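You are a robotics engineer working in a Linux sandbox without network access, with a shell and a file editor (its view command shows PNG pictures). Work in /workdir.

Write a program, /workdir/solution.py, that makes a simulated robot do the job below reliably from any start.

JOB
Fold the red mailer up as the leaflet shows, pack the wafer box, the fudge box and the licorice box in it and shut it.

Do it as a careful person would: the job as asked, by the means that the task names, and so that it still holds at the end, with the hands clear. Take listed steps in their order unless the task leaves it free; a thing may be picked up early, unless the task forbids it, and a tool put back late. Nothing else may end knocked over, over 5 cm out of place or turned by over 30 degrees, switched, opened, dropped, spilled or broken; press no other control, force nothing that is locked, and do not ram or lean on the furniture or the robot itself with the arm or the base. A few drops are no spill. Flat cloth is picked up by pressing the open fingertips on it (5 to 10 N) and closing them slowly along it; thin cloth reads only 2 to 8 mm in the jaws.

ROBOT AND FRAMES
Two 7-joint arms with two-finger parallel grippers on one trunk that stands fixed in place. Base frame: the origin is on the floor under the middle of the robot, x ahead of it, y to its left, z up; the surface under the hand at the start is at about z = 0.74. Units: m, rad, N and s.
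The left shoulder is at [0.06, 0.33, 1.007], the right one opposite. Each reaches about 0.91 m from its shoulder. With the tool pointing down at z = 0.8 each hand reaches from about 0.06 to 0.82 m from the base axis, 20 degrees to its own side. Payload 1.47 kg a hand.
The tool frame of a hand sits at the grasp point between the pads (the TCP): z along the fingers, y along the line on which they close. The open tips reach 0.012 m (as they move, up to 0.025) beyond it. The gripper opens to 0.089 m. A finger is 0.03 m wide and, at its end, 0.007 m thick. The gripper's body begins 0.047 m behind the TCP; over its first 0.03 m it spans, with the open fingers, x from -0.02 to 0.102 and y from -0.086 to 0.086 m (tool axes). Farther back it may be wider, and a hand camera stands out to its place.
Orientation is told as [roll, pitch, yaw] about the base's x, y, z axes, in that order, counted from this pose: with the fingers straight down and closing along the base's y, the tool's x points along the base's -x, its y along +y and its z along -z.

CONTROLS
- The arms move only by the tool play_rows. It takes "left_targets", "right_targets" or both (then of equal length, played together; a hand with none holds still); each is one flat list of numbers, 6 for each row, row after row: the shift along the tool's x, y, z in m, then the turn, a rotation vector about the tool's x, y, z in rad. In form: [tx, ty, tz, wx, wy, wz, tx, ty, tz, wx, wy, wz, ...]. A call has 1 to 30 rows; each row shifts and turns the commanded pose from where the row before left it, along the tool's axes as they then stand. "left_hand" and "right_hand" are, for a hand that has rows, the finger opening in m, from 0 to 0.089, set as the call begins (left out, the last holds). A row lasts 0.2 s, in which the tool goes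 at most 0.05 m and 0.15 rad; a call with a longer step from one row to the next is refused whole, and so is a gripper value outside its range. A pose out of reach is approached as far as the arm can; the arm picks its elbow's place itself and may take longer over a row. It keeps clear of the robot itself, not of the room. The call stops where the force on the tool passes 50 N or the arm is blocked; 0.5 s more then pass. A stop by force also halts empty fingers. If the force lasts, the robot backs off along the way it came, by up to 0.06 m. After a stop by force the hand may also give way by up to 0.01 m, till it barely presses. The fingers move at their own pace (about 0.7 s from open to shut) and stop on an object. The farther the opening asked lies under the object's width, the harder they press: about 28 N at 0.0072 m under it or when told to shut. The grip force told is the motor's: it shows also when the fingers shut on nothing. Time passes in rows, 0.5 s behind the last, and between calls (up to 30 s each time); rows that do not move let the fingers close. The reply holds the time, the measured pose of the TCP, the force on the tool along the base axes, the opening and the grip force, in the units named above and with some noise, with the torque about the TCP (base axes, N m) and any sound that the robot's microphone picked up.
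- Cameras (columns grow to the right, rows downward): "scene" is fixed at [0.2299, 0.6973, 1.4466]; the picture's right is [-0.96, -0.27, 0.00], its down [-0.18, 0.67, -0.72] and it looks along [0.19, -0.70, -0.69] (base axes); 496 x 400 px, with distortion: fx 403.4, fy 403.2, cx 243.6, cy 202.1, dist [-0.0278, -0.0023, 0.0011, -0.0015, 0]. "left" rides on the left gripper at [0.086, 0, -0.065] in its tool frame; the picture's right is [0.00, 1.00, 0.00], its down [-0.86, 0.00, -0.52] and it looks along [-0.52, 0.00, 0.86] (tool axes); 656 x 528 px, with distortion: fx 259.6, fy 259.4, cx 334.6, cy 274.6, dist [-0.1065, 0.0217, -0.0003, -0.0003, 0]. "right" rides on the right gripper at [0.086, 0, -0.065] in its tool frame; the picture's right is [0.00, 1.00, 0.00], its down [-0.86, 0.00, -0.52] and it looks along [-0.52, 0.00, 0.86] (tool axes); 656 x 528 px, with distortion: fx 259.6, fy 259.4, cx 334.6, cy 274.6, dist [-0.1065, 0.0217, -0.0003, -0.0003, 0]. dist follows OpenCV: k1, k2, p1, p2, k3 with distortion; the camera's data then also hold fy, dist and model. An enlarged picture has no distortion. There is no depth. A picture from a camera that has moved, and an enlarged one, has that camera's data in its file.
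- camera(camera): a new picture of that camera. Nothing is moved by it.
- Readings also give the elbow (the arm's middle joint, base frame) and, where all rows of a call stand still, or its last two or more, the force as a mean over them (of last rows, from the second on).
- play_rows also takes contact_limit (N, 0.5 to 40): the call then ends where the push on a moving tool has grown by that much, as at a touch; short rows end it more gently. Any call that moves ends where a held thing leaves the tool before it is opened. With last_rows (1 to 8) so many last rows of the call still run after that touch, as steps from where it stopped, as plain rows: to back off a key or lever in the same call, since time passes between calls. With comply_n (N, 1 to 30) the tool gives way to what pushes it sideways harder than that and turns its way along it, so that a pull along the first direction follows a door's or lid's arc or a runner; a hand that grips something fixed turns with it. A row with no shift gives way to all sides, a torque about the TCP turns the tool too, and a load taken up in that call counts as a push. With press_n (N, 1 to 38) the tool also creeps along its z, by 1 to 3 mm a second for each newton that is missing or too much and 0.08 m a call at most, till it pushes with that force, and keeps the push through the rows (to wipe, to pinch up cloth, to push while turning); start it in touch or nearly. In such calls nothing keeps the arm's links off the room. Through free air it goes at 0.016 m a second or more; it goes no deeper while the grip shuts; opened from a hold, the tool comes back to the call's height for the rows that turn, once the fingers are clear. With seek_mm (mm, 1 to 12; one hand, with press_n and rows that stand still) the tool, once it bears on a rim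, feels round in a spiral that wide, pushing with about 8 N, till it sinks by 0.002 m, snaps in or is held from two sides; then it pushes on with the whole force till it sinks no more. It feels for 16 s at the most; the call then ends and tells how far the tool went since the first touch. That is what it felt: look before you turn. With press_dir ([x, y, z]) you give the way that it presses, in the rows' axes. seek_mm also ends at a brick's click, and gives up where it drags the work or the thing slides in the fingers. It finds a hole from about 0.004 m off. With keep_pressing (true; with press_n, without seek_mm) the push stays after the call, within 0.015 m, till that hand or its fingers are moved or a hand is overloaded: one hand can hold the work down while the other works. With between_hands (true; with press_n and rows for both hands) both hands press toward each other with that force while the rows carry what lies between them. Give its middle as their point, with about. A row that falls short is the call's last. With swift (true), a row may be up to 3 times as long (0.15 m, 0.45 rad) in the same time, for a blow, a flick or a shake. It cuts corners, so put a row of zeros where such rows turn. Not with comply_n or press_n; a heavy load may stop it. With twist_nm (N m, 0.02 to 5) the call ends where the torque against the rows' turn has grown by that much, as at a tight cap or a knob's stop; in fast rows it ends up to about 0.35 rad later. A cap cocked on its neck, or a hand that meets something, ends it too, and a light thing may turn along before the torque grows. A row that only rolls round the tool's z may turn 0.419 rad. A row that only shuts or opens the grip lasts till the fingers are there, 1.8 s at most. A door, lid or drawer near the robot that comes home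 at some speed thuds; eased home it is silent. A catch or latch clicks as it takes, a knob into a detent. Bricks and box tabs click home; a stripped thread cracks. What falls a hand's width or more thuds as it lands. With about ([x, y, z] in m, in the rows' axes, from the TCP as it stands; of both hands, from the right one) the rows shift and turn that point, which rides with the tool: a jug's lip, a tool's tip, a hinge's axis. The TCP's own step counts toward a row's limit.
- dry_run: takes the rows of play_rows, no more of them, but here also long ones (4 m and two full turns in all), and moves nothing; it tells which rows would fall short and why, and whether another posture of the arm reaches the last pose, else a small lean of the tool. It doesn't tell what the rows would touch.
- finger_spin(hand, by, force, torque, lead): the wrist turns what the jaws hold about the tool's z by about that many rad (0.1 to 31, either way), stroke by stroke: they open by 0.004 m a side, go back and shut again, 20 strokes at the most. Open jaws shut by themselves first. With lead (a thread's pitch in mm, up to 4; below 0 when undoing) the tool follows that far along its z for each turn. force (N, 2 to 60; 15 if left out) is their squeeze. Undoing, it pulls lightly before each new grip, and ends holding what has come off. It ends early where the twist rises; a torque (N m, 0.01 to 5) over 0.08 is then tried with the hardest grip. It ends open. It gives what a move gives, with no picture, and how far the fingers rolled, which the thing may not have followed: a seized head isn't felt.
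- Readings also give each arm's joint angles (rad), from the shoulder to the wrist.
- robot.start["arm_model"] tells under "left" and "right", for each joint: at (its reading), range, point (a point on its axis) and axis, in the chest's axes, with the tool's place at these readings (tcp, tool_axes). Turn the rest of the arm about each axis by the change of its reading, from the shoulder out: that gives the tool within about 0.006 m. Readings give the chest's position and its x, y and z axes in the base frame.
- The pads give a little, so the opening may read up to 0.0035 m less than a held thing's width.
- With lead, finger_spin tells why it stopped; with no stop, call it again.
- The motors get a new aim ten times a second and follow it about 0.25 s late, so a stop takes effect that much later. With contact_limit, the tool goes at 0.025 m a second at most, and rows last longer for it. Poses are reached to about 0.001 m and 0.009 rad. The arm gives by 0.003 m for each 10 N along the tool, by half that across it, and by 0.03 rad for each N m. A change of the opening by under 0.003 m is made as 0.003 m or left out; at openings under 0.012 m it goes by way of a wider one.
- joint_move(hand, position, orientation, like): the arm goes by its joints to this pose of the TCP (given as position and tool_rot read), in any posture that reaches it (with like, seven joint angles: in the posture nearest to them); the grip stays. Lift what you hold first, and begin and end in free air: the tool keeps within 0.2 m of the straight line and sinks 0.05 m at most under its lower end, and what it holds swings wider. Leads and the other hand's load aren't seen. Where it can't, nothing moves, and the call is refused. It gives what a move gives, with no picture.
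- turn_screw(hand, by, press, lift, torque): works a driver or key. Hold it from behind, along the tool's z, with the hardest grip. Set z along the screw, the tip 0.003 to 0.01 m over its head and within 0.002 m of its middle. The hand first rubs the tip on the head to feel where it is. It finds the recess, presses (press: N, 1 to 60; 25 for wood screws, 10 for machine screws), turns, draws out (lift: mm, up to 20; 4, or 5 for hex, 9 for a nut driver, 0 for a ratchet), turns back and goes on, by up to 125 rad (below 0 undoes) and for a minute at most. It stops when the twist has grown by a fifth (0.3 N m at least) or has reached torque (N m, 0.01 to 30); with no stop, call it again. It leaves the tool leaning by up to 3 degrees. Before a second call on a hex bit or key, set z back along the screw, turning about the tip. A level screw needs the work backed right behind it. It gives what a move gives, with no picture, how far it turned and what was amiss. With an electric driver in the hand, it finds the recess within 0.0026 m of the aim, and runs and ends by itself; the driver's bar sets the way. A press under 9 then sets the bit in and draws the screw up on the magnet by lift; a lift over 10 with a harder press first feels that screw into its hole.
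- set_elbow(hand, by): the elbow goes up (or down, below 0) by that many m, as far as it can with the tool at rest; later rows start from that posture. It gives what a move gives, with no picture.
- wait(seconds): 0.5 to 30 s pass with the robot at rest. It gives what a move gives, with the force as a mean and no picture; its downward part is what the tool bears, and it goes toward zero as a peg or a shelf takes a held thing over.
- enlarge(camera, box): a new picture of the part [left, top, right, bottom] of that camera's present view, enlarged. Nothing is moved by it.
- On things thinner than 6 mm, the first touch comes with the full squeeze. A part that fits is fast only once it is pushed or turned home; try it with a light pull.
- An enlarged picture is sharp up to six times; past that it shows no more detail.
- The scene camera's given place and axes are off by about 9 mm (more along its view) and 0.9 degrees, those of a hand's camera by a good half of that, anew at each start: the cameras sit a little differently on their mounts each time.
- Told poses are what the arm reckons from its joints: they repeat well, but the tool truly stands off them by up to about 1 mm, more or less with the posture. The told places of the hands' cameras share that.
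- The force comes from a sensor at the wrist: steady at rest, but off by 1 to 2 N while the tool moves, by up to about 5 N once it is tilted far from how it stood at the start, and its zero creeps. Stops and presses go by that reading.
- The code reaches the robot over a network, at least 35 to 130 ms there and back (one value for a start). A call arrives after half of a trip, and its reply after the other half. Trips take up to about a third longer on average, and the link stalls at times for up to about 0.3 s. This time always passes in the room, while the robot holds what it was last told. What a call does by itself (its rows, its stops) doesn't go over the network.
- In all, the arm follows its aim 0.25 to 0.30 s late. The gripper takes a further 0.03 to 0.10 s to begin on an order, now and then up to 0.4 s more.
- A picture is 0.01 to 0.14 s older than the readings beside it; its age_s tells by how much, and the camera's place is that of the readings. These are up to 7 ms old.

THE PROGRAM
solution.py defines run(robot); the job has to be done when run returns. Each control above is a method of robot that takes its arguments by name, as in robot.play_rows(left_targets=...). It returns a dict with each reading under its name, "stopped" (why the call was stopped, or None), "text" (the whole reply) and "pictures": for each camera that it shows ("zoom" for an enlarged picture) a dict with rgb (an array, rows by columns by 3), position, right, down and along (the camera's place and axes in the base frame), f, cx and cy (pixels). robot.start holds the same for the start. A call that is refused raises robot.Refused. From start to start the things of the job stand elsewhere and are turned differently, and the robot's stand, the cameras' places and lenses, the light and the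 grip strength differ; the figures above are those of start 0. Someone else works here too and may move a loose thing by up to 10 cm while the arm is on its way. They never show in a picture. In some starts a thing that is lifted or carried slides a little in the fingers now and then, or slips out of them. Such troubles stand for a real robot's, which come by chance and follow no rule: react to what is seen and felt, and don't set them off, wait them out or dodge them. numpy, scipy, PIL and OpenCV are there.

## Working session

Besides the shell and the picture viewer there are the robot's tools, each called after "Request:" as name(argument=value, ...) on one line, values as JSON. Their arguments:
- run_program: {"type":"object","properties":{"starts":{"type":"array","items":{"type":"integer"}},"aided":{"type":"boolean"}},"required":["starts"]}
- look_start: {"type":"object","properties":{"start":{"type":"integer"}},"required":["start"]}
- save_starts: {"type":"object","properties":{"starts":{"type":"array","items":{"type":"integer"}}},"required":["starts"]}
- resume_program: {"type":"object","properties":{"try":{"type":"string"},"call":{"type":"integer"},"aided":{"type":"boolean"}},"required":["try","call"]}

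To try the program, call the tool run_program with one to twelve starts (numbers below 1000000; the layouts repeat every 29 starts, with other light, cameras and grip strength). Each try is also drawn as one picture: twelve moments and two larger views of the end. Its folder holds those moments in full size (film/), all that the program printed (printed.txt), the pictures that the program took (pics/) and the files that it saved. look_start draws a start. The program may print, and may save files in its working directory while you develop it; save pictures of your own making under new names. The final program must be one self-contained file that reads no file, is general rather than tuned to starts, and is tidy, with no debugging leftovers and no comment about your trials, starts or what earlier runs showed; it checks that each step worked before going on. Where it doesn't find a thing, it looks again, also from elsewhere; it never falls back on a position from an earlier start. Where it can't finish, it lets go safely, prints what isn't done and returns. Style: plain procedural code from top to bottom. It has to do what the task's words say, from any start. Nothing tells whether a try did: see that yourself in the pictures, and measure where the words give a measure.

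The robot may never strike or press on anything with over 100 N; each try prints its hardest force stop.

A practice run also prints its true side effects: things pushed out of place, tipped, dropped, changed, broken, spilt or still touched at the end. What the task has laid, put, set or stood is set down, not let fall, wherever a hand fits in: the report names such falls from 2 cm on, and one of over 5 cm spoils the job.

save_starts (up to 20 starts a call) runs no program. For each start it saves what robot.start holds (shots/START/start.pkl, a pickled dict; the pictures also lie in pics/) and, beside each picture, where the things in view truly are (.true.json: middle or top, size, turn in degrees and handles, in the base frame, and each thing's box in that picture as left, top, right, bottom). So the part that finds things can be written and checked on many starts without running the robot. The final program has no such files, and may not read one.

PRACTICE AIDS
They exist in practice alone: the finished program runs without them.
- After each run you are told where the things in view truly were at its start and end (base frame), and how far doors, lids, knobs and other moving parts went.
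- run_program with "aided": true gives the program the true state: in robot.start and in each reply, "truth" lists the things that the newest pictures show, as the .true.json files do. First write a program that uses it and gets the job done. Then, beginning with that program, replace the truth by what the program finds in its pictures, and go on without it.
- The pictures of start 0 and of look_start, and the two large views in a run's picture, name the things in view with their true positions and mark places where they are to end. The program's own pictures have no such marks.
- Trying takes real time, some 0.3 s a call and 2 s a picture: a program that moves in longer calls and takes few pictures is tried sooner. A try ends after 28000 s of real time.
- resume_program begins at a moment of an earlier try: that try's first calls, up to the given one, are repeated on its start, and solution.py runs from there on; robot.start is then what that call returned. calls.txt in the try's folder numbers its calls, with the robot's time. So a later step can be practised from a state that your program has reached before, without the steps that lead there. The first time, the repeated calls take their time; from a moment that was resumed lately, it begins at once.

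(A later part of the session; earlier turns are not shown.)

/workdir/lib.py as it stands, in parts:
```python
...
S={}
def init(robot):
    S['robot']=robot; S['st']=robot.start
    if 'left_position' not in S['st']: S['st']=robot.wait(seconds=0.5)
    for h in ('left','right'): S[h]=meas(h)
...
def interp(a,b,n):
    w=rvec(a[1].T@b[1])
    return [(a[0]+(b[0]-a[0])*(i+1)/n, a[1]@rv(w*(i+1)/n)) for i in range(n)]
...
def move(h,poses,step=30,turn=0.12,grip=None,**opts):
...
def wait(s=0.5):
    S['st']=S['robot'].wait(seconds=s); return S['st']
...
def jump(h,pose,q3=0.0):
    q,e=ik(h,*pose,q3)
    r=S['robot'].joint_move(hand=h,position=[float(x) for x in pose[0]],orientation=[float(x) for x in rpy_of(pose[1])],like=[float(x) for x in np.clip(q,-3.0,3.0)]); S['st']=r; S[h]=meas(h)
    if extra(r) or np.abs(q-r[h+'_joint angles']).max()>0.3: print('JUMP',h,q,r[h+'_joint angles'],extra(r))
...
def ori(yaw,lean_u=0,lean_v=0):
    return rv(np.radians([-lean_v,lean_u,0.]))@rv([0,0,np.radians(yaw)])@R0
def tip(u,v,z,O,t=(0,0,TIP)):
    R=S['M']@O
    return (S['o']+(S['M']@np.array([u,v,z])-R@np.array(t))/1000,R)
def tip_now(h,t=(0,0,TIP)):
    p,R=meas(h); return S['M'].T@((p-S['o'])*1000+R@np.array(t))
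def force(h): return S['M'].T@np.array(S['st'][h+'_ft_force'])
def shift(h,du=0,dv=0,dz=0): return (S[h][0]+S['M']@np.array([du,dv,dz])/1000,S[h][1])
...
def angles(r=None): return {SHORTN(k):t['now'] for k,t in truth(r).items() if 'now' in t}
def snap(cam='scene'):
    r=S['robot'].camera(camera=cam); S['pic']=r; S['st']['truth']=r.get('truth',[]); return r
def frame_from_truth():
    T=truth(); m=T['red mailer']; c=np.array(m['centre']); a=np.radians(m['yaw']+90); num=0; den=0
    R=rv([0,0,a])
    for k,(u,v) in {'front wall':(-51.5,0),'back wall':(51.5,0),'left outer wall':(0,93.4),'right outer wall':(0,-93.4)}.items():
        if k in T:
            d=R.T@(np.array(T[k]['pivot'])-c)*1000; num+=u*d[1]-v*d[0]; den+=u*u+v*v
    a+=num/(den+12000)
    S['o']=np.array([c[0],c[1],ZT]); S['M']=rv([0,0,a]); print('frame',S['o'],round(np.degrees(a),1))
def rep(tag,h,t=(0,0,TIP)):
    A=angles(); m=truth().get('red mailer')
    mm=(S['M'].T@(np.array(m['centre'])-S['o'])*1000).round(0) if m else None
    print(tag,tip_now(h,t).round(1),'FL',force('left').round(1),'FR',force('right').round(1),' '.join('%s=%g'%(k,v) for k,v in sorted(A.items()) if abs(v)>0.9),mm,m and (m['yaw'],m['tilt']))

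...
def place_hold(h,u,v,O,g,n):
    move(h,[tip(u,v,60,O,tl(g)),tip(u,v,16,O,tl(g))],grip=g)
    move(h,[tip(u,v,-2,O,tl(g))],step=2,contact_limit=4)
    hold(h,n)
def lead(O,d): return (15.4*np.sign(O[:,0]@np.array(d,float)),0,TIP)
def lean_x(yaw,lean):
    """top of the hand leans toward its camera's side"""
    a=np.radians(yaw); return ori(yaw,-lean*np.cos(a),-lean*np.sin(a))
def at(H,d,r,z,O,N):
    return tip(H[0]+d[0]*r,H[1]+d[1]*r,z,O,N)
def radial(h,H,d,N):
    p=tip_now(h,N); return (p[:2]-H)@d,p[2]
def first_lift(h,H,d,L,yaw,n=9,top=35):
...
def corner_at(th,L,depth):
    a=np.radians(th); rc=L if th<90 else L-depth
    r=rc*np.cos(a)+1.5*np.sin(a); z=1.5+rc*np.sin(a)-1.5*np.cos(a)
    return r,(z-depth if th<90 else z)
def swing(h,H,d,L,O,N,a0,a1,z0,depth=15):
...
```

```bash
cd /workdir && sed -n '/^def run/,$p' runs/029_start4/solution.py; echo ------; sed -n '/^def run/,$p' runs/028_start4/solution.py; echo -----; sed -n '/^def run/,$p' runs/025_start4/solution.py; echo ----; sed -n '/^def run/,$p' runs/017_start4/solution.py; cat runs/028_start4/printed.txt | cut -c1-200
```

```text
def run(robot):
    init(robot); snap('scene'); frame_from_truth()
    move('right',[shift('right',dz=30)]); Oh=lean_x(170,22)
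    move('right',[tip(18,10,40,Oh,tl(50))]); place_hold('right',18,10,Oh,50,30); snap('scene'); frame_from_truth()
    O=ori(0,0,5); N=lead(O,(1,0,0)); move('left',[shift('left',dz=100)]); jump('left',tip(-130,50,130,O,N)); H=np.array((-51.5,50)); d=(-1,0); z0=0.5
    for top,dwell in ((60,0),(60,20),(90,0),(90,0),(90,30),(120,0),(140,0),(160,0),(172,0),(172,20)):
        a0=angles()['front']
        if top==140: move('right',[shift('right',dz=10),shift('right',du=60,dv=-100,dz=120)])
        swing('left',H,d,63,O,N,a0,top,z0)
        if dwell: wait(dwell)
        a1=angles()['front']; f=force('left')
        P=[]
        for b in np.arange(top,a0-1,-10):
            r,z=corner_at(b,63,15); P.append(at(H,d,r,max(z,3),O,N))
        r,z=corner_at(a0,63,15); move('left',P+[at(H,d,r+10,max(z,3)+2,O,N)])
        a2=angles()['front']; wait(3); m=truth()['red mailer']
        print(top,dwell,'reached',a1,f.round(1),'rest',a2,angles()['front'],m['centre'],m['tilt'])
        if a1<top-20: return
        if top>=140: snap('scene'); frame_from_truth()
------
def run(robot):
    init(robot); snap('scene'); frame_from_truth()
    O=ori(180,1,0); N=lead(O,(1,0,0)); jump('left',tip(-100,30,200,O,N))
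    Oh=lean_x(170,25); jump('right',tip(35,15,150,Oh))
    place_hold('right',35,15,Oh,50,35); snap('left')
    H=(-51.5,25); d=(-1,0)
    z0,O,N=first_lift('left',H,d,63,180,n=15)
    snap('scene')
    if angles()['front']<4: return
    move('left',[shift('left',dz=100)]); O=ori(0,0,8); N=lead(O,(1,0,0)); jump('left',tip(-130,65,130,O,N)); H=(-51.5,65)
    for top,dwell in ((60,0),(60,20),(90,0),(90,0),(90,30),(120,0),(140,0),(160,0),(175,0),(175,20)):
        a0=angles()['front']
        if a0<4: return
        swing('left',H,d,63,O,N,a0,top,z0)
        if dwell: wait(dwell)
        a1=angles()['front']; f=force('left')
        P=[at(np.array(H),d,*corner_at(b,63,15),O,N) for b in np.arange(top,a0-1,-10)]
        r,z=corner_at(a0,63,15); move('left',P+[at(np.array(H),d,r+10,z+3,O,N)])
        a2=angles()['front']; wait(3)
        print(top,dwell,'reached',a1,f.round(1),'rest',a2,angles()['front'])
-----
def run(robot):
    init(robot); snap('scene'); frame_from_truth()
    O=ori(0,-1,0); N=lead(O,(-1,0,0)); jump('left',tip(100,20,200,O,N)); move('left',[tip(270,20,100,O,N)],grip=0)
    Oh=lean_x(35,30); jump('right',tip(100,-25,150,Oh))
    place_hold('right',175,-25,Oh,50,28); snap('left')
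    z0,O,N=first_lift('left',(214.5,15),(1,0),55.6,0)
    move('right',[shift('right',dz=60)])
    place_hold('right',-20,-25,Oh,50,25); snap('left')
    ue,ze,_=endpos(); print(ue,ze)
    if ze<6: return
    move('left',[tip(ue+8,25,z0+1.5,O,N)])
    move('left',[tip(ue-10,25,z0+1.5,O,N)],step=1,contact_limit=2); rep('touch2','left',N)
    u0=tip_now('left',N)[0]; r=np.hypot(u0-51.5,ze); a0=np.degrees(np.arctan2(ze,u0-51.5))
    for th in (a0+.1,15,30,50,70,90,105,114):
        P=[]
        for b in np.linspace(a0,th,6)[1:]:
            rr=r-np.interp(b,[0,15,30,45],[2.5,3.5,4,2]); dz=np.interp(b,[0,45,90,115],[ze-z0-1.5,ze-z0-1.5,20,20])
            P.append(tip(51.5+rr*np.cos(np.radians(b)),25,rr*np.sin(np.radians(b))-dz,O,N))
        move('left',P,step=12); a0=th
        if th in (50,114): snap('scene')
        rep('th%d'%th,'left',N)
    move('left',[shift('left',du=60,dz=20),shift('left',du=130,dz=40)]); snap('scene'); rep('released','left',N); wait(10); rep('10s','left',N)
----
def run(robot):
    init(robot); snap('left'); frame_from_truth()
    O=ori(180); jump('left',tip(0,0,200,O))
    move('left',[tip(10,0,15,O,tl(50))],grip=50)
    move('left',[tip(10,0,-2,O,tl(50))],step=2,contact_limit=4)
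    hold('left',20)
    rep('pressed','left',tl(50))
    z=tip_now('left',tl(50))[2]
    S['o']=np.array([0.43,0.16,ZT]); S['M']=np.eye(3)
    move('left',[tip(10,0,z,O,tl(50))],step=5,turn=0.03,press_n=20)
    rep('dragged','left',tl(50))
    move('left',[shift('left',dz=200)])
    snap('scene'); frame_from_truth()
    O=ori(180,2,0); move('left',[tip(280,30,120,O,NX)],grip=0)
    jump('right',tip(15,-35,150,ori(0,-25,0)))
    place_hold('right',15,-35,ori(0,-25,0),50,25)
    move('left',[tip(278,30,12,O,NX)])
    move('left',[tip(278,30,-3,O,NX)],step=2,contact_limit=2)
    z0=tip_now('left',NX)[2]; rep('table','left',NX)
    move('left',[tip(278,30,z0+1,O,NX)])
    move('left',[tip(262,30,z0+1,O,NX)],step=1,contact_limit=3)
    u0=tip_now('left',NX)[0]; snap('scene'); rep('edge','left',NX)
    r=u0-51.5-2
    for th in (0,3,8,15,30,45,60,75,90):
        a=np.radians(th); rr=r-min(th,8)/8*1.0
        move('left',[tip(51.5+rr*np.cos(b),30,z0+1+rr*np.sin(b),O,NX) for b in np.linspace(S.get('a',0),a,6)[1:]],step=10); S['a']=a
        rep('th%d'%th,'left',NX)
        if th in (30,90): snap('scene')
    move('left',[shift('left',du=110)]); snap('scene'); rep('released','left',NX)
frame [0.433 0.141 0.74 ] -2.8
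  pre 65.1 57.6 2.2 [-7.5 -2.1  0.3] 61.8 0.6
  pre 65.1 53.6 1.5 [-16.1  -0.8   8.8] 61.5 0.6
  pre 65.1 54.3 5.6 [-10.5  -1.3  -0.5] 60.8 2.0
  pre 65.1 51.4 3.4 [-11.9   0.5   3. ] 58.9 1.1
  pre 65.1 49.3 4.7 [-13.6  -1.   -0.3] 58.5 1.5
  pre 65.1 48.4 3.0 [-14.8   0.8   3.6] 56.4 0.8
  up [-107.7   27.     6.9] FL [-13.1   0.3  -0.3] FR [ 0.5 -4.2 37.2] front=5.2 [6. 1. 2.] (-93.0, 0)
  up [-106.7   27.3   12.1] FL [-13.6  -0.2  -0.5] FR [ 0.7 -3.7 36.8] back=1.1 front=7.1 [6. 1. 2.] (-93.0, 1)
  up [-106.    27.3   17.6] FL [-14.    1.4  -0.1] FR [ 1.  -3.5 36.8] back=2.5 front=8.9 [6. 1. 4.] (-93.0, 2)
  up [-104.6   27.1   22.8] FL [-15.4   0.6   0.6] FR [ 1.6 -3.4 36.7] back=3.3 front=11.2 [7. 1. 4.] (-93.0, 3)
  up [-103.1   27.4   28.4] FL [-18.2  -0.1   1.7] FR [ 1.6 -3.4 36.4] back=3.9 front=15.1 [7. 1. 5.] (-93.0, 4)
  up [-96.6  27.1  34.8] FL [-14.    1.7   3.7] FR [ 2.2 -3.1 35.9] front=32.3 [7. 1. 1.] (-93.0, 0)
lifted [-96.6  27.1  34.8] FL [-14.    1.7   3.7] FR [ 2.2 -3.1 35.9] front=32.3 [7. 1. 1.] (-93.0, 0)
released [-124.2   25.1   36.8] FL [-0.3  0.1  0.1] FR [ 2.  -3.6 36.3] front=10.1 [7. 1. 1.] (-93.0, 0)
TEXT stops so far: 1, the hardest at 58 N / stopped in row 7 (left hand): the force on the tool passed its limit at 58 N (the readings are from after the stop); the commanded pose is now the measured 
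60 0 reached 10.1 [-0.4  0.4  0.1] rest 10.1 10.1
TEXT stops so far: 1, the hardest at 58 N
TEXT stops so far: 2, the hardest at 72 N / stopped in row 7 (left hand): the force on the tool passed its limit at 72 N (the readings are from after the stop); the commanded pose is now the measured 
60 20 reached 10.1 [-0.6  0.4  0.1] rest 10.1 10.1
TEXT stops so far: 2, the hardest at 72 N
TEXT stops so far: 2, the hardest at 72 N
90 0 reached 10.1 [-0.7  0.3  0.1] rest 10.1 10.1
TEXT stops so far: 2, the hardest at 72 N
TEXT stops so far: 2, the hardest at 72 N
90 0 reached 10.1 [-0.4  0.4  0. ] rest 10.1 10.1
TEXT stops so far: 2, the hardest at 72 N
TEXT stops so far: 2, the hardest at 72 N
90 30 reached 10.1 [-0.6  0.3  0. ] rest 10.1 10.1
TEXT stops so far: 2, the hardest at 72 N
TEXT stops so far: 2, the hardest at 72 N
120 0 reached 10.7 [-0.6  0.4  0.2] rest 10.7 10.7
TEXT stops so far: 2, the hardest at 72 N
TEXT stops so far: 3, the hardest at 80 N / stopped in row 15 (left hand): the force on the tool passed its limit at 80 N (the readings are from after the stop); the commanded pose is now the measured
140 0 reached 10.7 [-0.5  0.2  0.2] rest 10.7 10.7
TEXT stops so far: 3, the hardest at 80 N
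TEXT stops so far: 4, the hardest at 80 N / stopped in row 17 (left hand): the force on the tool passed its limit at 70 N (the readings are from after the stop); the commanded pose is now the measured
160 0 reached 10.7 [-0.4  0.3  0.1] rest 10.7 10.7
TEXT stops so far: 4, the hardest at 80 N
TEXT stops so far: 4, the hardest at 80 N
TEXT stops so far: 4, the hardest at 80 N
175 0 reached 11.0 [-0.5  0.4 -0.1] rest 11.0 11.0
TEXT stops so far: 4, the hardest at 80 N
TEXT stops so far: 4, the hardest at 80 N
TEXT stops so far: 4, the hardest at 80 N
175 20 reached 11.0 [-0.6  0.1  0. ] rest 11.0 11.0
```

View /workdir/runs/031_start4/film.png

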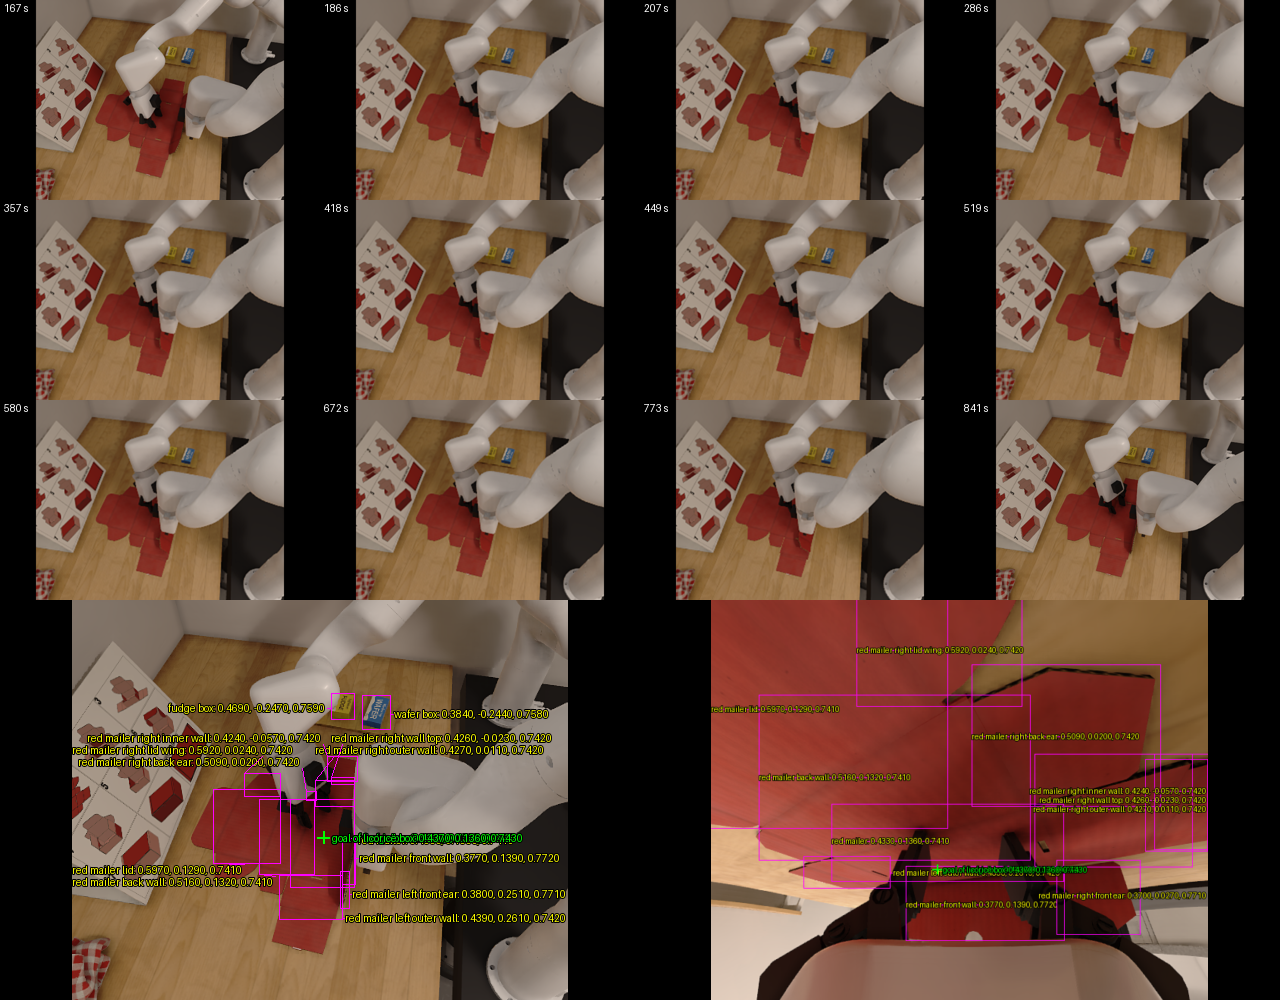

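```bash
cd /workdir && cat runs/025_start4/printed.txt | cut -c1-200; sed -n '/^def run/,$p' runs/030_start4/solution.py; grep -n "def endpos" -A8 runs/025_start4/solution.py
```

```text
frame [0.433 0.141 0.74 ] -2.8
  pre 59.3 55.3 [ 7.7 -1.  -0.1] [59.3  0.4]
lifted [263.2  15.3  33.5] FL [ 5.8 -0.7 -0.4] FR [-7.4 -7.9 27.5] tuckflap=36.1 [3. 2. 2.] (-92.0, 0)
released [279.6  15.4  31.6] FL [-0.4  0.2 -0.1] FR [-7.8 -8.2 28.1] tuckflap=12.7 [3. 2. 2.] (-92.0, 0)
TEXT stopped in row 3 (right hand): the held thing left the tool; the commanded pose is now the measured one
268.8397206433896 13.723448962017764
touch2 [272.2  25.3   1.2] FL [0.8 0.4 0.8] FR [-4.2 -8.2 24.8] tuckflap=13.1 [3. 3. 1.] (-93.0, 0)
th3 [271.9  25.4   2.5] FL [5.2 0.6 0.9] FR [-4.4 -8.4 25. ] tuckflap=14.4 [3. 3. 1.] (-93.0, 0)
th15 [262.9  25.3  43.6] FL [3.2 0.7 0. ] FR [-4.4 -8.3 24.8] back=4.8 lid=6.3 tuckflap=21.8 [3. 3. 1.] (-93.0, 0)
th30 [240.2  24.5  96.1] FL [1.9 0.7 0.1] FR [-3.8 -8.2 24.6] back=14.5 lid=13.1 tuckflap=23.3 [3. 3. 1.] (-93.0, 0)
th50 [193.   24.7 155.2] FL [ 2.  -0.   0.7] FR [-4.1 -8.3 24.7] back=33.5 lid=14.1 tuckflap=24 [3. 3. 1.] (-93.0, 0)
th70 [126.7  24.9 189.3] FL [1.5 0.1 1.3] FR [-3.9 -8.  24.6] back=54.2 lid=14.2 tuckflap=24.2 [3. 3. 1.] (-93.0, 0)
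th90 [ 52.3  24.6 198.7] FL [0.7 0.7 0.9] FR [-3.6 -7.7 24.4] back=79.5 lid=11.3 tuckflap=19.7 [3. 3. 1.] (-93.0, 0)
th105 [ -4.9  25.1 191.1] FL [0.5 0.2 0.4] FR [-3.5 -7.8 24.2] back=97.2 lid=10 tuckflap=18.9 [3. 3. 1.] (-93.0, 0)
th114 [-37.1  24.7 179.8] FL [ 0.3 -0.2  0.7] FR [-3.7 -7.7 24. ] back=107.3 lid=9.4 tuckflap=18.6 [3. 3. 1.] (-93.0, 0)
released [ 93.  25. 220.] FL [-0.5  0.3  0. ] FR [-3.9 -8.  24.5] back=48.7 tuckflap=14.7 [3. 3. 1.] (-93.0, 0)
10s [ 92.6  24.9 219.8] FL [-0.6  0.1  0.2] FR [-3.3 -7.2 24. ] back=48.7 tuckflap=14.7 [3. 3. 1.] (-93.0, 0)
def run(robot):
    init(robot); snap('scene'); frame_from_truth()
    move('right',[shift('right',dz=30)]); Oh=lean_x(150,25)
    move('right',[tip(30,-45,40,Oh,tl(50))]); place_hold('right',30,-45,Oh,50,30); snap('scene'); frame_from_truth()
    O=ori(0,0,5); N=lead(O,(1,0,0)); H=np.array((-51.5,55)); d=(-1,0); z0=0.5
    for top,dwell in ((135,0),(150,0),(162,0),(172,0),(172,20),(172,30)):
        a0=angles()['front']
        swing('left',H,d,63,O,N,a0,min(top,125),z0)
        P=[at(H,d,*corner_at(b,63,12),O,N) for b in np.linspace(125,top,10)]
        move('left',P,contact_limit=15)
        if dwell: wait(dwell)
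        a1=angles()['front']; f=force('left')
        P=[]
        for b in np.arange(a1,a0-1,-10):
            r,z=corner_at(b,63,15); P.append(at(H,d,r,max(z,3),O,N))
        r,z=corner_at(a0,63,15); move('left',P+[at(H,d,r+10,max(z,3)+2,O,N)])
        a2=angles()['front']; wait(3); m=truth()['red mailer']
        print(top,dwell,'reached',a1,f.round(1),'rest',a2,angles()['front'],m['centre'],m['tilt'])
        if a1<top-20: return
    wait(30); print(angles()['front']); wait(30); print(angles()['front'])
139:def endpos():
140-    A=angles(); a=np.radians(np.cumsum([A.get('back',0),A.get('lid',0),A.get('tuckflap',0)]))
141-    L=np.array([63.1,100,55.6]); return 51.5+L@np.cos(a),1.5+L@np.sin(a),a[-1]
142-def run(robot):
143-    init(robot); snap('scene'); frame_from_truth()
144-    O=ori(0,-1,0); N=lead(O,(-1,0,0)); jump('left',tip(100,20,200,O,N)); move('left',[tip(270,20,100,O,N)],grip=0)
145-    Oh=lean_x(35,30); jump('right',tip(100,-25,150,Oh))
146-    place_hold('right',175,-25,Oh,50,28); snap('left')
147-    z0,O,N=first_lift('left',(214.5,15),(1,0),55.6,0)
```

```bash
cd /workdir && cat runs/030_start4/printed.txt runs/031_start4/printed.txt | cut -c1-200
```

```text
frame [0.433 0.138 0.74 ] -2.8
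TEXT stopped in row 2 (right hand): the held thing left the tool; the commanded pose is now the measured one
frame [0.43  0.135 0.74 ] -2.8
135 0 reached 134.2 [-3.4 -0.7  1.9] rest 73.0 73.0 [0.43, 0.135, 0.741] 0
150 0 reached 142.4 [-5.1  1.4  4.5] rest 79.3 79.3 [0.43, 0.135, 0.741] 0
162 0 reached 142.1 [-5.1  1.3  4.1] rest 81.2 81.2 [0.431, 0.135, 0.741] 0
172 0 reached 142.9 [-5.3  0.3  4.3] rest 82.3 82.3 [0.431, 0.135, 0.741] 0
135 10 reached 135.2 [-3.9 -0.2  2. ] -1.7 [-17.9  55.   36.5] rest 80.2 80.2 [0.43, 0.135, 0.741] 0
135 30 reached 135.4 [-3.2  0.1  1.8] -2.1 [-17.3  55.   36.5] rest 80.6 80.6 [0.431, 0.136, 0.741] 0
135 60 reached 134.7 [-2.1  0.6  2.3] -1.5 [-17.5  55.3  36.4] rest 80.6 80.6 [0.432, 0.136, 0.741] 0
135 120 reached 134.1 [-1.7  1.1  2.3] -1.4 [-17.4  54.8  36.5] rest 80.6 80.6 [0.432, 0.136, 0.741] 0
135 300 reached 133.8 [-1.7  0.7  2.3] -1.3 [-17.4  55.5  36.3] rest 80.6 80.6 [0.433, 0.136, 0.741] 0
150 0 reached 143.6 [-10.5   2.2  12.9] -16.9 [-11.5  55.4  30.3] rest 82.4 82.4 [0.433, 0.136, 0.741] 0
82.4
```

```bash
cd /workdir && cat >> lib.py <<'E'

def locate():
    snap('scene'); frame_from_truth()
def unhold(h,dz=80):
    move(h,[shift(h,dz=dz)])
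E
cat > e1.py <<'E'
def endpos():
    A=angles(); a=np.radians(np.cumsum([A.get('back',0),A.get('lid',0),A.get('tuckflap',0)]))
    L=np.array([63.1,100,55.6]); return 51.5+L@np.cos(a),1.5+L@np.sin(a),a[-1]
def run(robot):
    init(robot); locate()
    O=ori(0,1,0); N=lead(O,(1,0,0)); jump('left',tip(-130,-25,150,O,N))
    Oh=lean_x(170,27); jump('right',tip(8,-25,150,Oh))
    place_hold('right',8,-25,Oh,60,35); locate()
    z0,O,N=first_lift('left',(-51.5,-25),(-1,0),63,0,n=14)
    if angles()['front']<4: return
    locate()
    H=np.array((-51.5,30)); d=(-1,0)
    swing('left',H,d,63,O,N,angles()['front'],90,z0)
    P=[]
    for b in np.linspace(90,140,10)[1:]:
        Ob=ori(0,-(b-90)*0.5,0); P.append(at(H,d,*corner_at(b,63,15),Ob,N))
    move('left',P); rep('front',"left",N); wait(15)
    move('left',P[::-1]+[at(H,d,25,52,O,N),at(H,d,30,120,O,N)]); rep('front rest',"left",N)
    unhold('right',120); locate()
    O=ori(0,-1,0); N=lead(O,(-1,0,0))
    Oh=lean_x(35,30); move('right',[shift('right',dv=-150)]); jump('right',tip(100,-150,150,Oh))
    move('left',[tip(270,20,130,O,N)],grip=0)
    move('right',[tip(175,-25,100,Oh)])
    place_hold('right',175,-25,Oh,50,28); locate()
    z0,O,N=first_lift('left',(214.5,15),(1,0),55.6,0)
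    unhold('right',100); Oh=lean_x(-90+180,15)
    jump('right',tip(0,-190,120,Oh)); place_hold('right',0,-190,Oh,65,30); locate()
    ue,ze,_=endpos(); print(ue,ze)
    if ze<6: return
    v=-45
    move('left',[tip(ue+8,v,z0+1.5,O,N)])
    move('left',[tip(ue-10,v,z0+1.5,O,N)],step=1,contact_limit=2); rep('touch2','left',N)
    u0=tip_now('left',N)[0]; r=np.hypot(u0-51.5,ze); a0=np.degrees(np.arctan2(ze,u0-51.5))
    for th in (a0+.1,15,30,50,90,115,135,148):
        P=[]
        for b in np.linspace(a0,th,6)[1:]:
            rr=r-np.interp(b,[0,15,30,45,90,140],[1.5,3,4,2,2,25]); dz=np.interp(b,[0,45,90,140],[ze-z0-1.5,ze-z0-1.5,20,0])
            P.append(tip(51.5+rr*np.cos(np.radians(b)),v,rr*np.sin(np.radians(b))-dz,O,N))
        move('left',P,step=12); a0=th
        if th in (50,148): snap('scene')
        rep('th%d'%th,'left',N)
    wait(15)
    move('left',[shift('left',dz=60),shift('left',du=100,dz=150)]); snap('scene'); rep('released','left',N)
E
cat lib.py e1.py > solution.py
```

```text
(no output)
```

Request:
resume_program(try="017_start4", call=8, aided=true)

```text
start 4: the program ran to its end; ended at 50 s after 18 calls; force stops 1, the hardest at 50 N; side effects: treat box is still touched; picture: runs/032_start4/film.png
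truly, at the start (base frame, m): red mailer middle [0.41, 0.077, 0.741], turned -91.0 degrees; wafer box middle [0.384, -0.244, 0.758], turned 83.0 degrees; red mailer inside top [0.414, 0.077, 0.743], turned -91.0 degrees; fudge box middle [0.469, -0.247, 0.759], turned 88.0 degrees; licorice box middle [0.554, -0.25, 0.758], turned 93.0 degrees; red mailer back wall middle [0.493, 0.075, 0.741], turned to -0.0 degrees (shut 90.0, open 0.0); treat board middle [0.469, -0.247, 0.744], turned 88.0 degrees; red mailer left back ear middle [0.495, 0.187, 0.741], turned to 0.0 degrees (shut 90.0, open 0.0); red mailer left outer wall middle [0.413, 0.202, 0.741], turned to -0.0 degrees (shut 90.0, open 0.0); red mailer lid middle [0.575, 0.073, 0.741], turned to -0.0 degrees (shut 90.0, open 0.0); red mailer front wall middle [0.328, 0.079, 0.741], turned to 0.0 degrees (shut 90.0, open 0.0); red mailer right back ear middle [0.489, -0.038, 0.741], turned to 0.0 degrees (shut 90.0, open 0.0); red mailer right outer wall middle [0.407, -0.048, 0.741], turned to -0.0 degrees (shut 90.0, open 0.0); red mailer left wall top middle [0.414, 0.237, 0.741], turned to -0.0 degrees (shut 90.0, open 0.0); red mailer left lid wing middle [0.577, 0.178, 0.741], turned to 0.0 degrees (shut 90.0, open 0.0); red mailer left front ear middle [0.331, 0.191, 0.741], turned to -0.0 degrees (shut 90.0, open 0.0)
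truly, at the end (base frame, m): red mailer middle [0.439, 0.142, 0.741], turned -93.0 degrees; wafer box middle [0.384, -0.244, 0.758], turned 83.0 degrees; red mailer inside top [0.443, 0.142, 0.743], turned -93.0 degrees; fudge box middle [0.469, -0.247, 0.759], turned 88.0 degrees; red mailer back wall middle [0.522, 0.138, 0.741], turned to 0.0 degrees (shut 90.0, open 0.0); red mailer front wall middle [0.356, 0.146, 0.742], turned to 0.9 degrees (shut 90.0, open 0.0); red mailer right outer wall middle [0.433, 0.017, 0.742], turned to 0.1 degrees (shut 90.0, open 0.0); red mailer right back ear middle [0.515, 0.026, 0.742], turned to 0.1 degrees (shut 90.0, open 0.0); red mailer right front ear middle [0.352, 0.034, 0.742], turned to 0.0 degrees (shut 90.0, open 0.0); red mailer right wall top middle [0.431, -0.018, 0.742], turned to 0.0 degrees (shut 90.0, open 0.0); red mailer lid middle [0.603, 0.134, 0.742], turned to -0.0 degrees (shut 90.0, open 0.0); red mailer left outer wall middle [0.445, 0.267, 0.742], turned to 0.2 degrees (shut 90.0, open 0.0); red mailer left back ear middle [0.526, 0.25, 0.742], turned to 0.1 degrees (shut 90.0, open 0.0); red mailer left front ear middle [0.363, 0.259, 0.742], turned to 0.1 degrees (shut 90.0, open 0.0); red mailer right inner wall middle [0.429, -0.051, 0.742], turned to 0.0 degrees (shut 90.0, open 0.0); red mailer right lid wing middle [0.598, 0.029, 0.742], turned to 0.0 degrees (shut 90.0, open 0.0)
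truly, parts that move: red mailer back wall turns from 90 (shut) to 0 (open) degrees: -0 at the start, -0 to -0 on the way, 0 at the end; red mailer left back ear turns from 90 (shut) to 0 (open) degrees: 0 at the start, 0 to 0.1 on the way, 0.1 at the end; red mailer left outer wall turns from 90 (shut) to 0 (open) degrees: -0 at the start, -0 to 0.2 on the way, 0.2 at the end; red mailer lid turns from 90 (shut) to 0 (open) degrees: -0 at the start, -0 to -0 on the way, -0 at the end; red mailer front wall turns from 90 (shut) to 0 (open) degrees: 0 at the start, 0 to 0.9 on the way, 0.9 at the end; red mailer right back ear turns from 90 (shut) to 0 (open) degrees: 0 at the start, 0 to 0.1 on the way, 0.1 at the end; red mailer right outer wall turns from 90 (shut) to 0 (open) degrees: -0 at the start, -0 to 0.1 on the way, 0.1 at the end; red mailer left wall top turns from 90 (shut) to 0 (open) degrees: -0 at the start, -0 to -0 on the way, 0 at the end
frame [0.433 0.141 0.74 ] -2.8
frame [0.434 0.141 0.74 ] -2.9
  pre 62.7 55.7 2.0 [-9.7  0.   1.5] 60.8 0.1
  pre 62.7 52.9 2.5 [-12.4  -1.2   0.4] 60.6 0.1
  pre 62.7 51.8 2.2 [-11.1   1.4   1.5] 58.2 0.2
  pre 62.7 49.8 2.7 [-13.4   0.6   1.5] 58.1 0.2
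TEXT stopped in row 5 (right hand): the force on the tool passed its limit at 50 N (the readings are from after the stop); the commanded pose is now the measured one
lifted [-105.   -24.    19.3] FL [ 0.4 -0.1  0.6] FR [-0.2 -0.8  5.8]  [6. 1. 1.] (-93.0, 0)
TEXT stopped in row 1 (right hand): the held thing left the tool; the commanded pose is now the measured one
released [-125.3  -24.2   36. ] FL [0.1 0.1 0.3] FR [0.7 0.5 3.7]  [5. 1. 1.] (-93.0, 0)
```

```bash
cd /workdir && cat > e1.py <<'E'
def run(robot):
    init(robot); locate()
    O=ori(0,-1,0); N=lead(O,(-1,0,0)); jump('left',tip(100,20,200,O,N)); move('left',[tip(270,20,100,O,N)],grip=0)
    Oh=lean_x(35,30); jump('right',tip(100,-25,150,Oh))
    place_hold('right',175,-15,Oh,50,32); locate()
    h='left'; H=np.array((214.5,0.)); d=np.array((1.,0)); L=55.6
    move(h,[at(H,d,L+7,60,O,N),at(H,d,L+7,10,O,N)],grip=0)
    move(h,[at(H,d,L+7,-4,O,N)],step=2,contact_limit=2)
    z0=tip_now(h,N)[2]; print('z0',z0)
    for over,dz in ((2,0),(3,0),(4,0),(5.5,0),(7,0),(4,-1),(4,1),(5.5,-1)):
        move(h,[at(H,d,L+7,z0+0.8,O,N)]); f0=force(h)
        move(h,[at(H,d,L-8,z0+0.8,O,N)],step=1,contact_limit=3)
        r0=radial(h,H,d,N)[0]; z=z0+dz
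        move(h,[at(H,d,r0-over,z,O,N)]); rr,zz=radial(h,H,d,N)
        print('over',over,dz,'r0 %.1f rr %.1f zz %.1f'%(r0,rr,zz-z0),(force(h)-f0).round(1))
        a=np.radians(12); move(h,[at(H,d,r0*np.cos(a)-over,z+r0*np.sin(a),O,N)],step=6)
        for k in range(4):
            rr,zz=radial(h,H,d,N); an=angles()['tuckflap']
            print('   t %.1f r %.1f z %.1f ang %.1f slip %.2f'%(S['st']['t'],rr,zz-z0,an,zz-z0-L*np.sin(np.radians(an))),(force(h)-f0).round(1))
            if an<3: break
            wait(0.5 if k<1 else 1.5)
        move(h,[at(H,d,L+7,z0+10,O,N)]); print('   rest',angles()['tuckflap'])
E
cat lib.py e1.py > solution.py
```

```text
(no output)
```

Request:
resume_program(try="017_start4", call=8, aided=true)

```text
start 4: the program ran to its end; ended at 157 s after 82 calls; force stops 0; side effects: treat box lid is still touched; picture: runs/033_start4/film.png
truly, at the start (base frame, m): red mailer middle [0.41, 0.077, 0.741], turned -91.0 degrees; wafer box middle [0.384, -0.244, 0.758], turned 83.0 degrees; red mailer inside top [0.414, 0.077, 0.743], turned -91.0 degrees; fudge box middle [0.469, -0.247, 0.759], turned 88.0 degrees; licorice box middle [0.554, -0.25, 0.758], turned 93.0 degrees; red mailer back wall middle [0.493, 0.075, 0.741], turned to -0.0 degrees (shut 90.0, open 0.0); treat board middle [0.469, -0.247, 0.744], turned 88.0 degrees; red mailer left back ear middle [0.495, 0.187, 0.741], turned to 0.0 degrees (shut 90.0, open 0.0); red mailer left outer wall middle [0.413, 0.202, 0.741], turned to -0.0 degrees (shut 90.0, open 0.0); red mailer lid middle [0.575, 0.073, 0.741], turned to -0.0 degrees (shut 90.0, open 0.0); red mailer front wall middle [0.328, 0.079, 0.741], turned to 0.0 degrees (shut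 90.0, open 0.0); red mailer right back ear middle [0.489, -0.038, 0.741], turned to 0.0 degrees (shut 90.0, open 0.0); red mailer right outer wall middle [0.407, -0.048, 0.741], turned to -0.0 degrees (shut 90.0, open 0.0); red mailer left wall top middle [0.414, 0.237, 0.741], turned to -0.0 degrees (shut 90.0, open 0.0); red mailer left lid wing middle [0.577, 0.178, 0.741], turned to 0.0 degrees (shut 90.0, open 0.0); red mailer left front ear middle [0.331, 0.191, 0.741], turned to -0.0 degrees (shut 90.0, open 0.0)
truly, at the end (base frame, m): red mailer middle [0.433, 0.141, 0.742], turned -92.0 degrees; wafer box middle [0.384, -0.244, 0.758], turned 83.0 degrees; red mailer inside top [0.437, 0.141, 0.743], turned -92.0 degrees; fudge box middle [0.469, -0.247, 0.759], turned 88.0 degrees; red mailer lid middle [0.598, 0.134, 0.741], turned to 0.0 degrees (shut 90.0, open 0.0); red mailer tuck flap middle [0.675, 0.131, 0.742], turned to 0.1 degrees (shut 90.0, open 0.0); red mailer right lid wing middle [0.593, 0.029, 0.742], turned to 0.2 degrees (shut 90.0, open 0.0); red mailer back wall middle [0.516, 0.138, 0.741], turned to -0.0 degrees (shut 90.0, open 0.0); mailer leaflet middle [0.84, 0.137, 0.873], turned -87.0 degrees; red mailer right back ear middle [0.51, 0.025, 0.742], turned to 0.1 degrees (shut 90.0, open 0.0); red mailer left lid wing middle [0.602, 0.239, 0.742], turned to 0.1 degrees (shut 90.0, open 0.0); red mailer left back ear middle [0.519, 0.25, 0.742], turned to 0.0 degrees (shut 90.0, open 0.0); red mailer right outer wall middle [0.428, 0.016, 0.742], turned to 0.0 degrees (shut 90.0, open 0.0); red mailer right wall top middle [0.427, -0.019, 0.742], turned to -0.0 degrees (shut 90.0, open 0.0); red mailer left outer wall middle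 [0.438, 0.266, 0.742], turned to 0.1 degrees (shut 90.0, open 0.0); red mailer right inner wall middle [0.425, -0.052, 0.742], turned to -0.0 degrees (shut 90.0, open 0.0)
truly, parts that move: red mailer back wall turns from 90 (shut) to 0 (open) degrees: -0 at the start, -0 to -0 on the way, -0 at the end; red mailer left back ear turns from 90 (shut) to 0 (open) degrees: 0 at the start, 0 to 0 on the way, 0 at the end; red mailer left outer wall turns from 90 (shut) to 0 (open) degrees: -0 at the start, -0 to 0.1 on the way, 0.1 at the end; red mailer lid turns from 90 (shut) to 0 (open) degrees: -0 at the start, -0 to -0 on the way, 0 at the end; red mailer front wall turns from 90 (shut) to 0 (open) degrees: 0 at the start, 0 to 0.1 on the way, 0.1 at the end; red mailer right back ear turns from 90 (shut) to 0 (open) degrees: 0 at the start, 0 to 0.1 on the way, 0.1 at the end; red mailer right outer wall turns from 90 (shut) to 0 (open) degrees: -0 at the start, -0 to -0 on the way, 0 at the end; red mailer left wall top turns from 90 (shut) to 0 (open) degrees: -0 at the start, -0 to -0 on the way, 0 at the end
 ] -2.8
frame [0.434 0.141 0.74 ] -2.6
z0 0.18195967327714513
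over 2 0 r0 56.0 rr 55.8 zz 0.3 [ 4.3 -0.8  0.7]
   t 49.9 r 55.0 z 10.4 ang 10.0 slip 0.75 [ 5.9 -0.9 -1.9]
   t 51.0 r 55.0 z 10.4 ang 10.0 slip 0.75 [ 5.7 -0.9 -1.8]
   t 53.1 r 54.9 z 10.4 ang 10.0 slip 0.75 [ 5.7 -0.9 -1.9]
   t 55.2 r 54.9 z 10.5 ang 10.0 slip 0.85 [ 5.7 -0.8 -1.7]
   rest 0.4
over 3 0 r0 55.9 rr 55.8 zz 1.3 [ 9.  -0.8  0.1]
   t 63.8 r 54.4 z 11.2 ang 12.0 slip -0.36 [ 8.5 -0.8 -1.4]
   t 64.9 r 54.4 z 11.2 ang 12.0 slip -0.36 [ 8.4 -0.8 -1.4]
   t 67.1 r 54.3 z 11.2 ang 12.0 slip -0.33 [ 8.5 -0.7 -1.3]
   t 69.2 r 54.3 z 11.2 ang 12.0 slip -0.33 [ 8.5 -0.7 -1.2]
   rest 0.0
over 4 0 r0 55.7 rr 55.7 zz 2.1 [ 7.7 -0.6  0.3]
   t 77.8 r 54.4 z 12.3 ang 12.3 slip 0.44 [ 8.8 -0.4 -1.8]
   t 78.9 r 54.4 z 12.3 ang 12.3 slip 0.44 [ 8.7 -0.4 -1.9]
   t 81.0 r 54.4 z 12.3 ang 12.3 slip 0.44 [ 8.8 -0.4 -1.9]
   t 83.2 r 54.4 z 12.3 ang 12.3 slip 0.45 [ 8.8 -0.4 -1.9]
   rest 0.1
over 5.5 0 r0 55.8 rr 55.6 zz 3.1 [12.6 -1.7 -0.3]
   t 91.6 r 53.8 z 13.7 ang 14.1 slip 0.18 [11.5 -1.7 -1.3]
   t 92.7 r 53.7 z 13.7 ang 14.1 slip 0.18 [11.3 -1.6 -1.4]
   t 94.9 r 53.7 z 13.7 ang 14.1 slip 0.18 [11.2 -1.6 -1.3]
   t 97.0 r 53.7 z 13.7 ang 14.1 slip 0.18 [11.1 -1.5 -1.3]
   rest 0.3
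over 7 0 r0 55.5 rr 55.4 zz 3.7 [13.1 -1.8  0.3]
   t 105.5 r 53.4 z 14.2 ang 14.6 slip 0.21 [12.  -0.7 -0.8]
   t 106.6 r 53.4 z 14.2 ang 14.6 slip 0.21 [11.8 -0.8 -0.7]
   t 108.8 r 53.3 z 14.2 ang 14.6 slip 0.21 [11.7 -0.7 -0.6]
   t 110.9 r 53.3 z 14.3 ang 14.6 slip 0.31 [11.7 -0.7 -0.5]
   rest 0.1
over 4 -1 r0 55.4 rr 55.3 zz 0.9 [ 7.2 -0.6  0.2]
   t 119.6 r 54.2 z 10.6 ang 11.0 slip -0.04 [ 8.7 -0.7 -1.7]
   t 120.8 r 54.2 z 10.6 ang 11.0 slip -0.04 [ 8.7 -0.6 -1.7]
   t 122.9 r 54.2 z 10.6 ang 11.0 slip -0.04 [ 8.9 -0.6 -1.7]
   t 125.1 r 54.2 z 10.6 ang 11.0 slip -0.04 [ 8.7 -0.6 -1.7]
   rest 0.4
over 4 1 r0 55.2 rr 55.1 zz 3.1 [ 8.6 -2.2  0.2]
   t 133.7 r 53.7 z 14.2 ang 14.1 slip 0.61 [ 9.2 -2.4 -1.6]
   t 134.9 r 53.7 z 14.2 ang 14.1 slip 0.61 [ 9.1 -2.3 -1.6]
   t 137.0 r 53.6 z 14.2 ang 14.1 slip 0.61 [ 9.1 -2.2 -1.6]
   t 139.1 r 53.6 z 14.2 ang 14.1 slip 0.61 [ 9.1 -2.3 -1.4]
   rest 0.1
over 5.5 -1 r0 55.4 rr 55.2 zz 2.0 [ 9.2 -0.6  0.2]
   t 148.9 r 53.7 z 12.7 ang 12.2 slip 0.99 [ 9.8 -0.6 -1.2]
   t 150.0 r 53.7 z 12.7 ang 12.2 slip 0.99 [ 9.8 -0.6 -1. ]
   t 152.2 r 53.7 z 12.7 ang 12.2 slip 0.99 [ 9.8 -0.6 -0.9]
   t 154.3 r 53.7 z 12.7 ang 12.2 slip 0.99 [ 9.8 -0.6 -0.9]
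   rest 0.1
```

View /workdir/runs/032_start4/film.png

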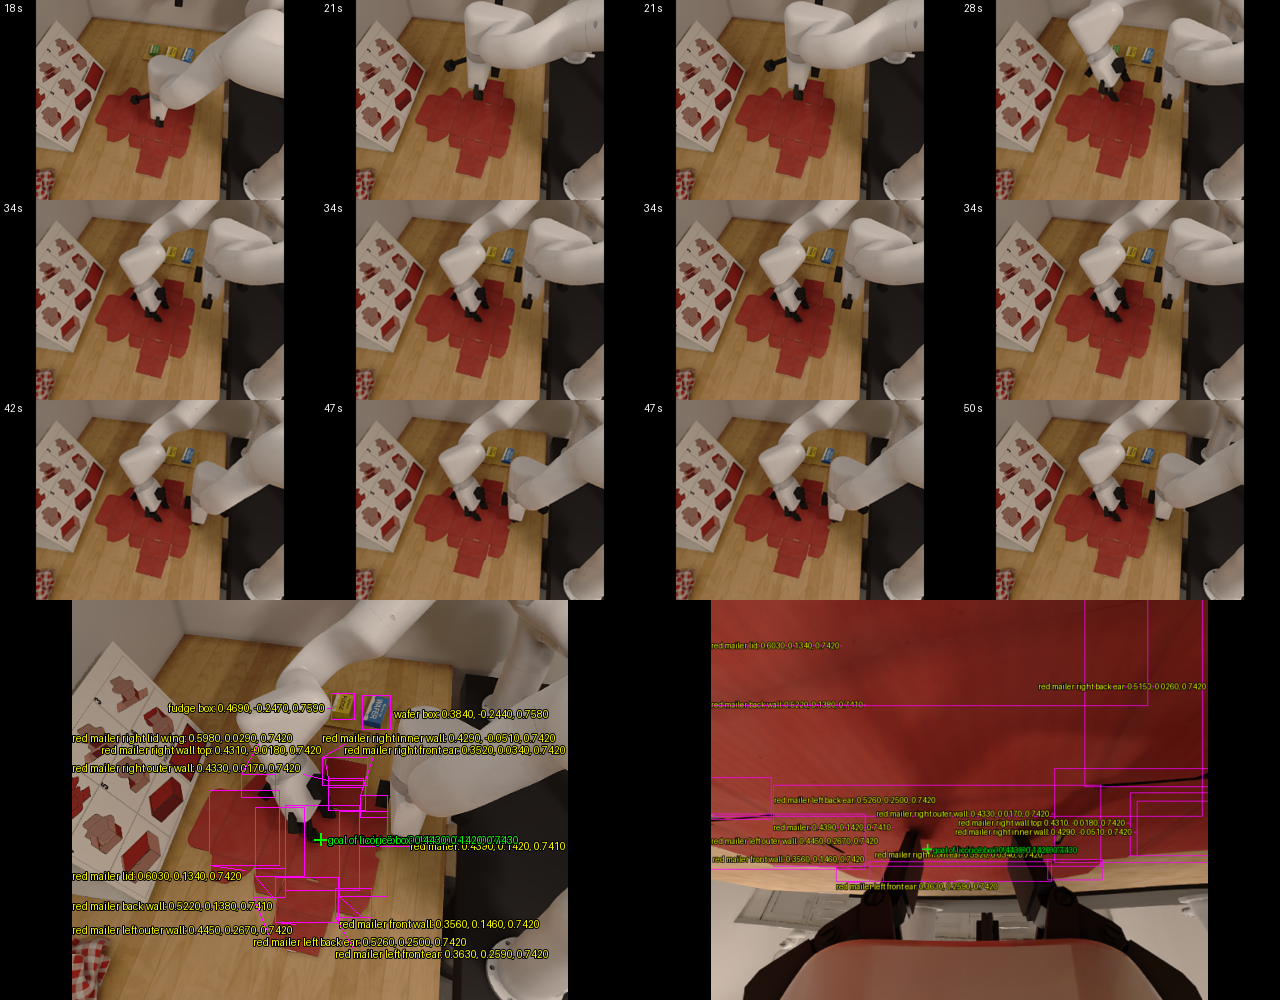

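```bash
cd /workdir && cat > e1.py <<'E'
def run(robot):
    init(robot); locate()
    O=ori(0,1,0); N=lead(O,(1,0,0)); jump('left',tip(-130,-25,150,O,N))
    Oh=lean_x(170,27); jump('right',tip(0,-25,150,Oh))
    place_hold('right',0,-25,Oh,60,28); locate()
    h='left'; H=np.array((-51.5,-25.)); d=np.array((-1.,0)); L=62.5
    move(h,[at(H,d,L+7,60,O,N),at(H,d,L+7,10,O,N)],grip=0)
    move(h,[at(H,d,L+7,-4,O,N)],step=2,contact_limit=2)
    z0=tip_now(h,N)[2]; print('z0',z0)
    for over,dz in ((2,1),(3.5,1),(3.5,2),(5,1),(5,2.5),(6.5,3)):
        move(h,[at(H,d,L+7,z0+0.8,O,N)]); f0=force(h)
        move(h,[at(H,d,L-8,z0+0.8,O,N)],step=1,contact_limit=3)
        r0=radial(h,H,d,N)[0]; z=z0+dz
        move(h,[at(H,d,r0-over,z,O,N)]); rr,zz=radial(h,H,d,N)
        print('over',over,dz,'r0 %.1f rr %.1f zz %.1f'%(r0,rr,zz-z0),(force(h)-f0).round(1),force('right').round(1))
        for a in np.radians([4,8,12]):
            move(h,[at(H,d,r0*np.cos(a)-over,z+r0*np.sin(a),O,N)],step=6)
            rr,zz=radial(h,H,d,N); an=angles()['front']
            print('   t %.1f r %.1f z %.1f ang %.1f slip %.2f'%(S['st']['t'],rr,zz-z0,an,zz-z0-L*np.sin(np.radians(an))),(force(h)-f0).round(1),force('right').round(1))
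            if an<1: break
        move(h,[at(H,d,L+7,z0+10,O,N)]); print('   rest',angles()['front'])
E
cat lib.py e1.py > solution.py
```

```text
(no output)
```

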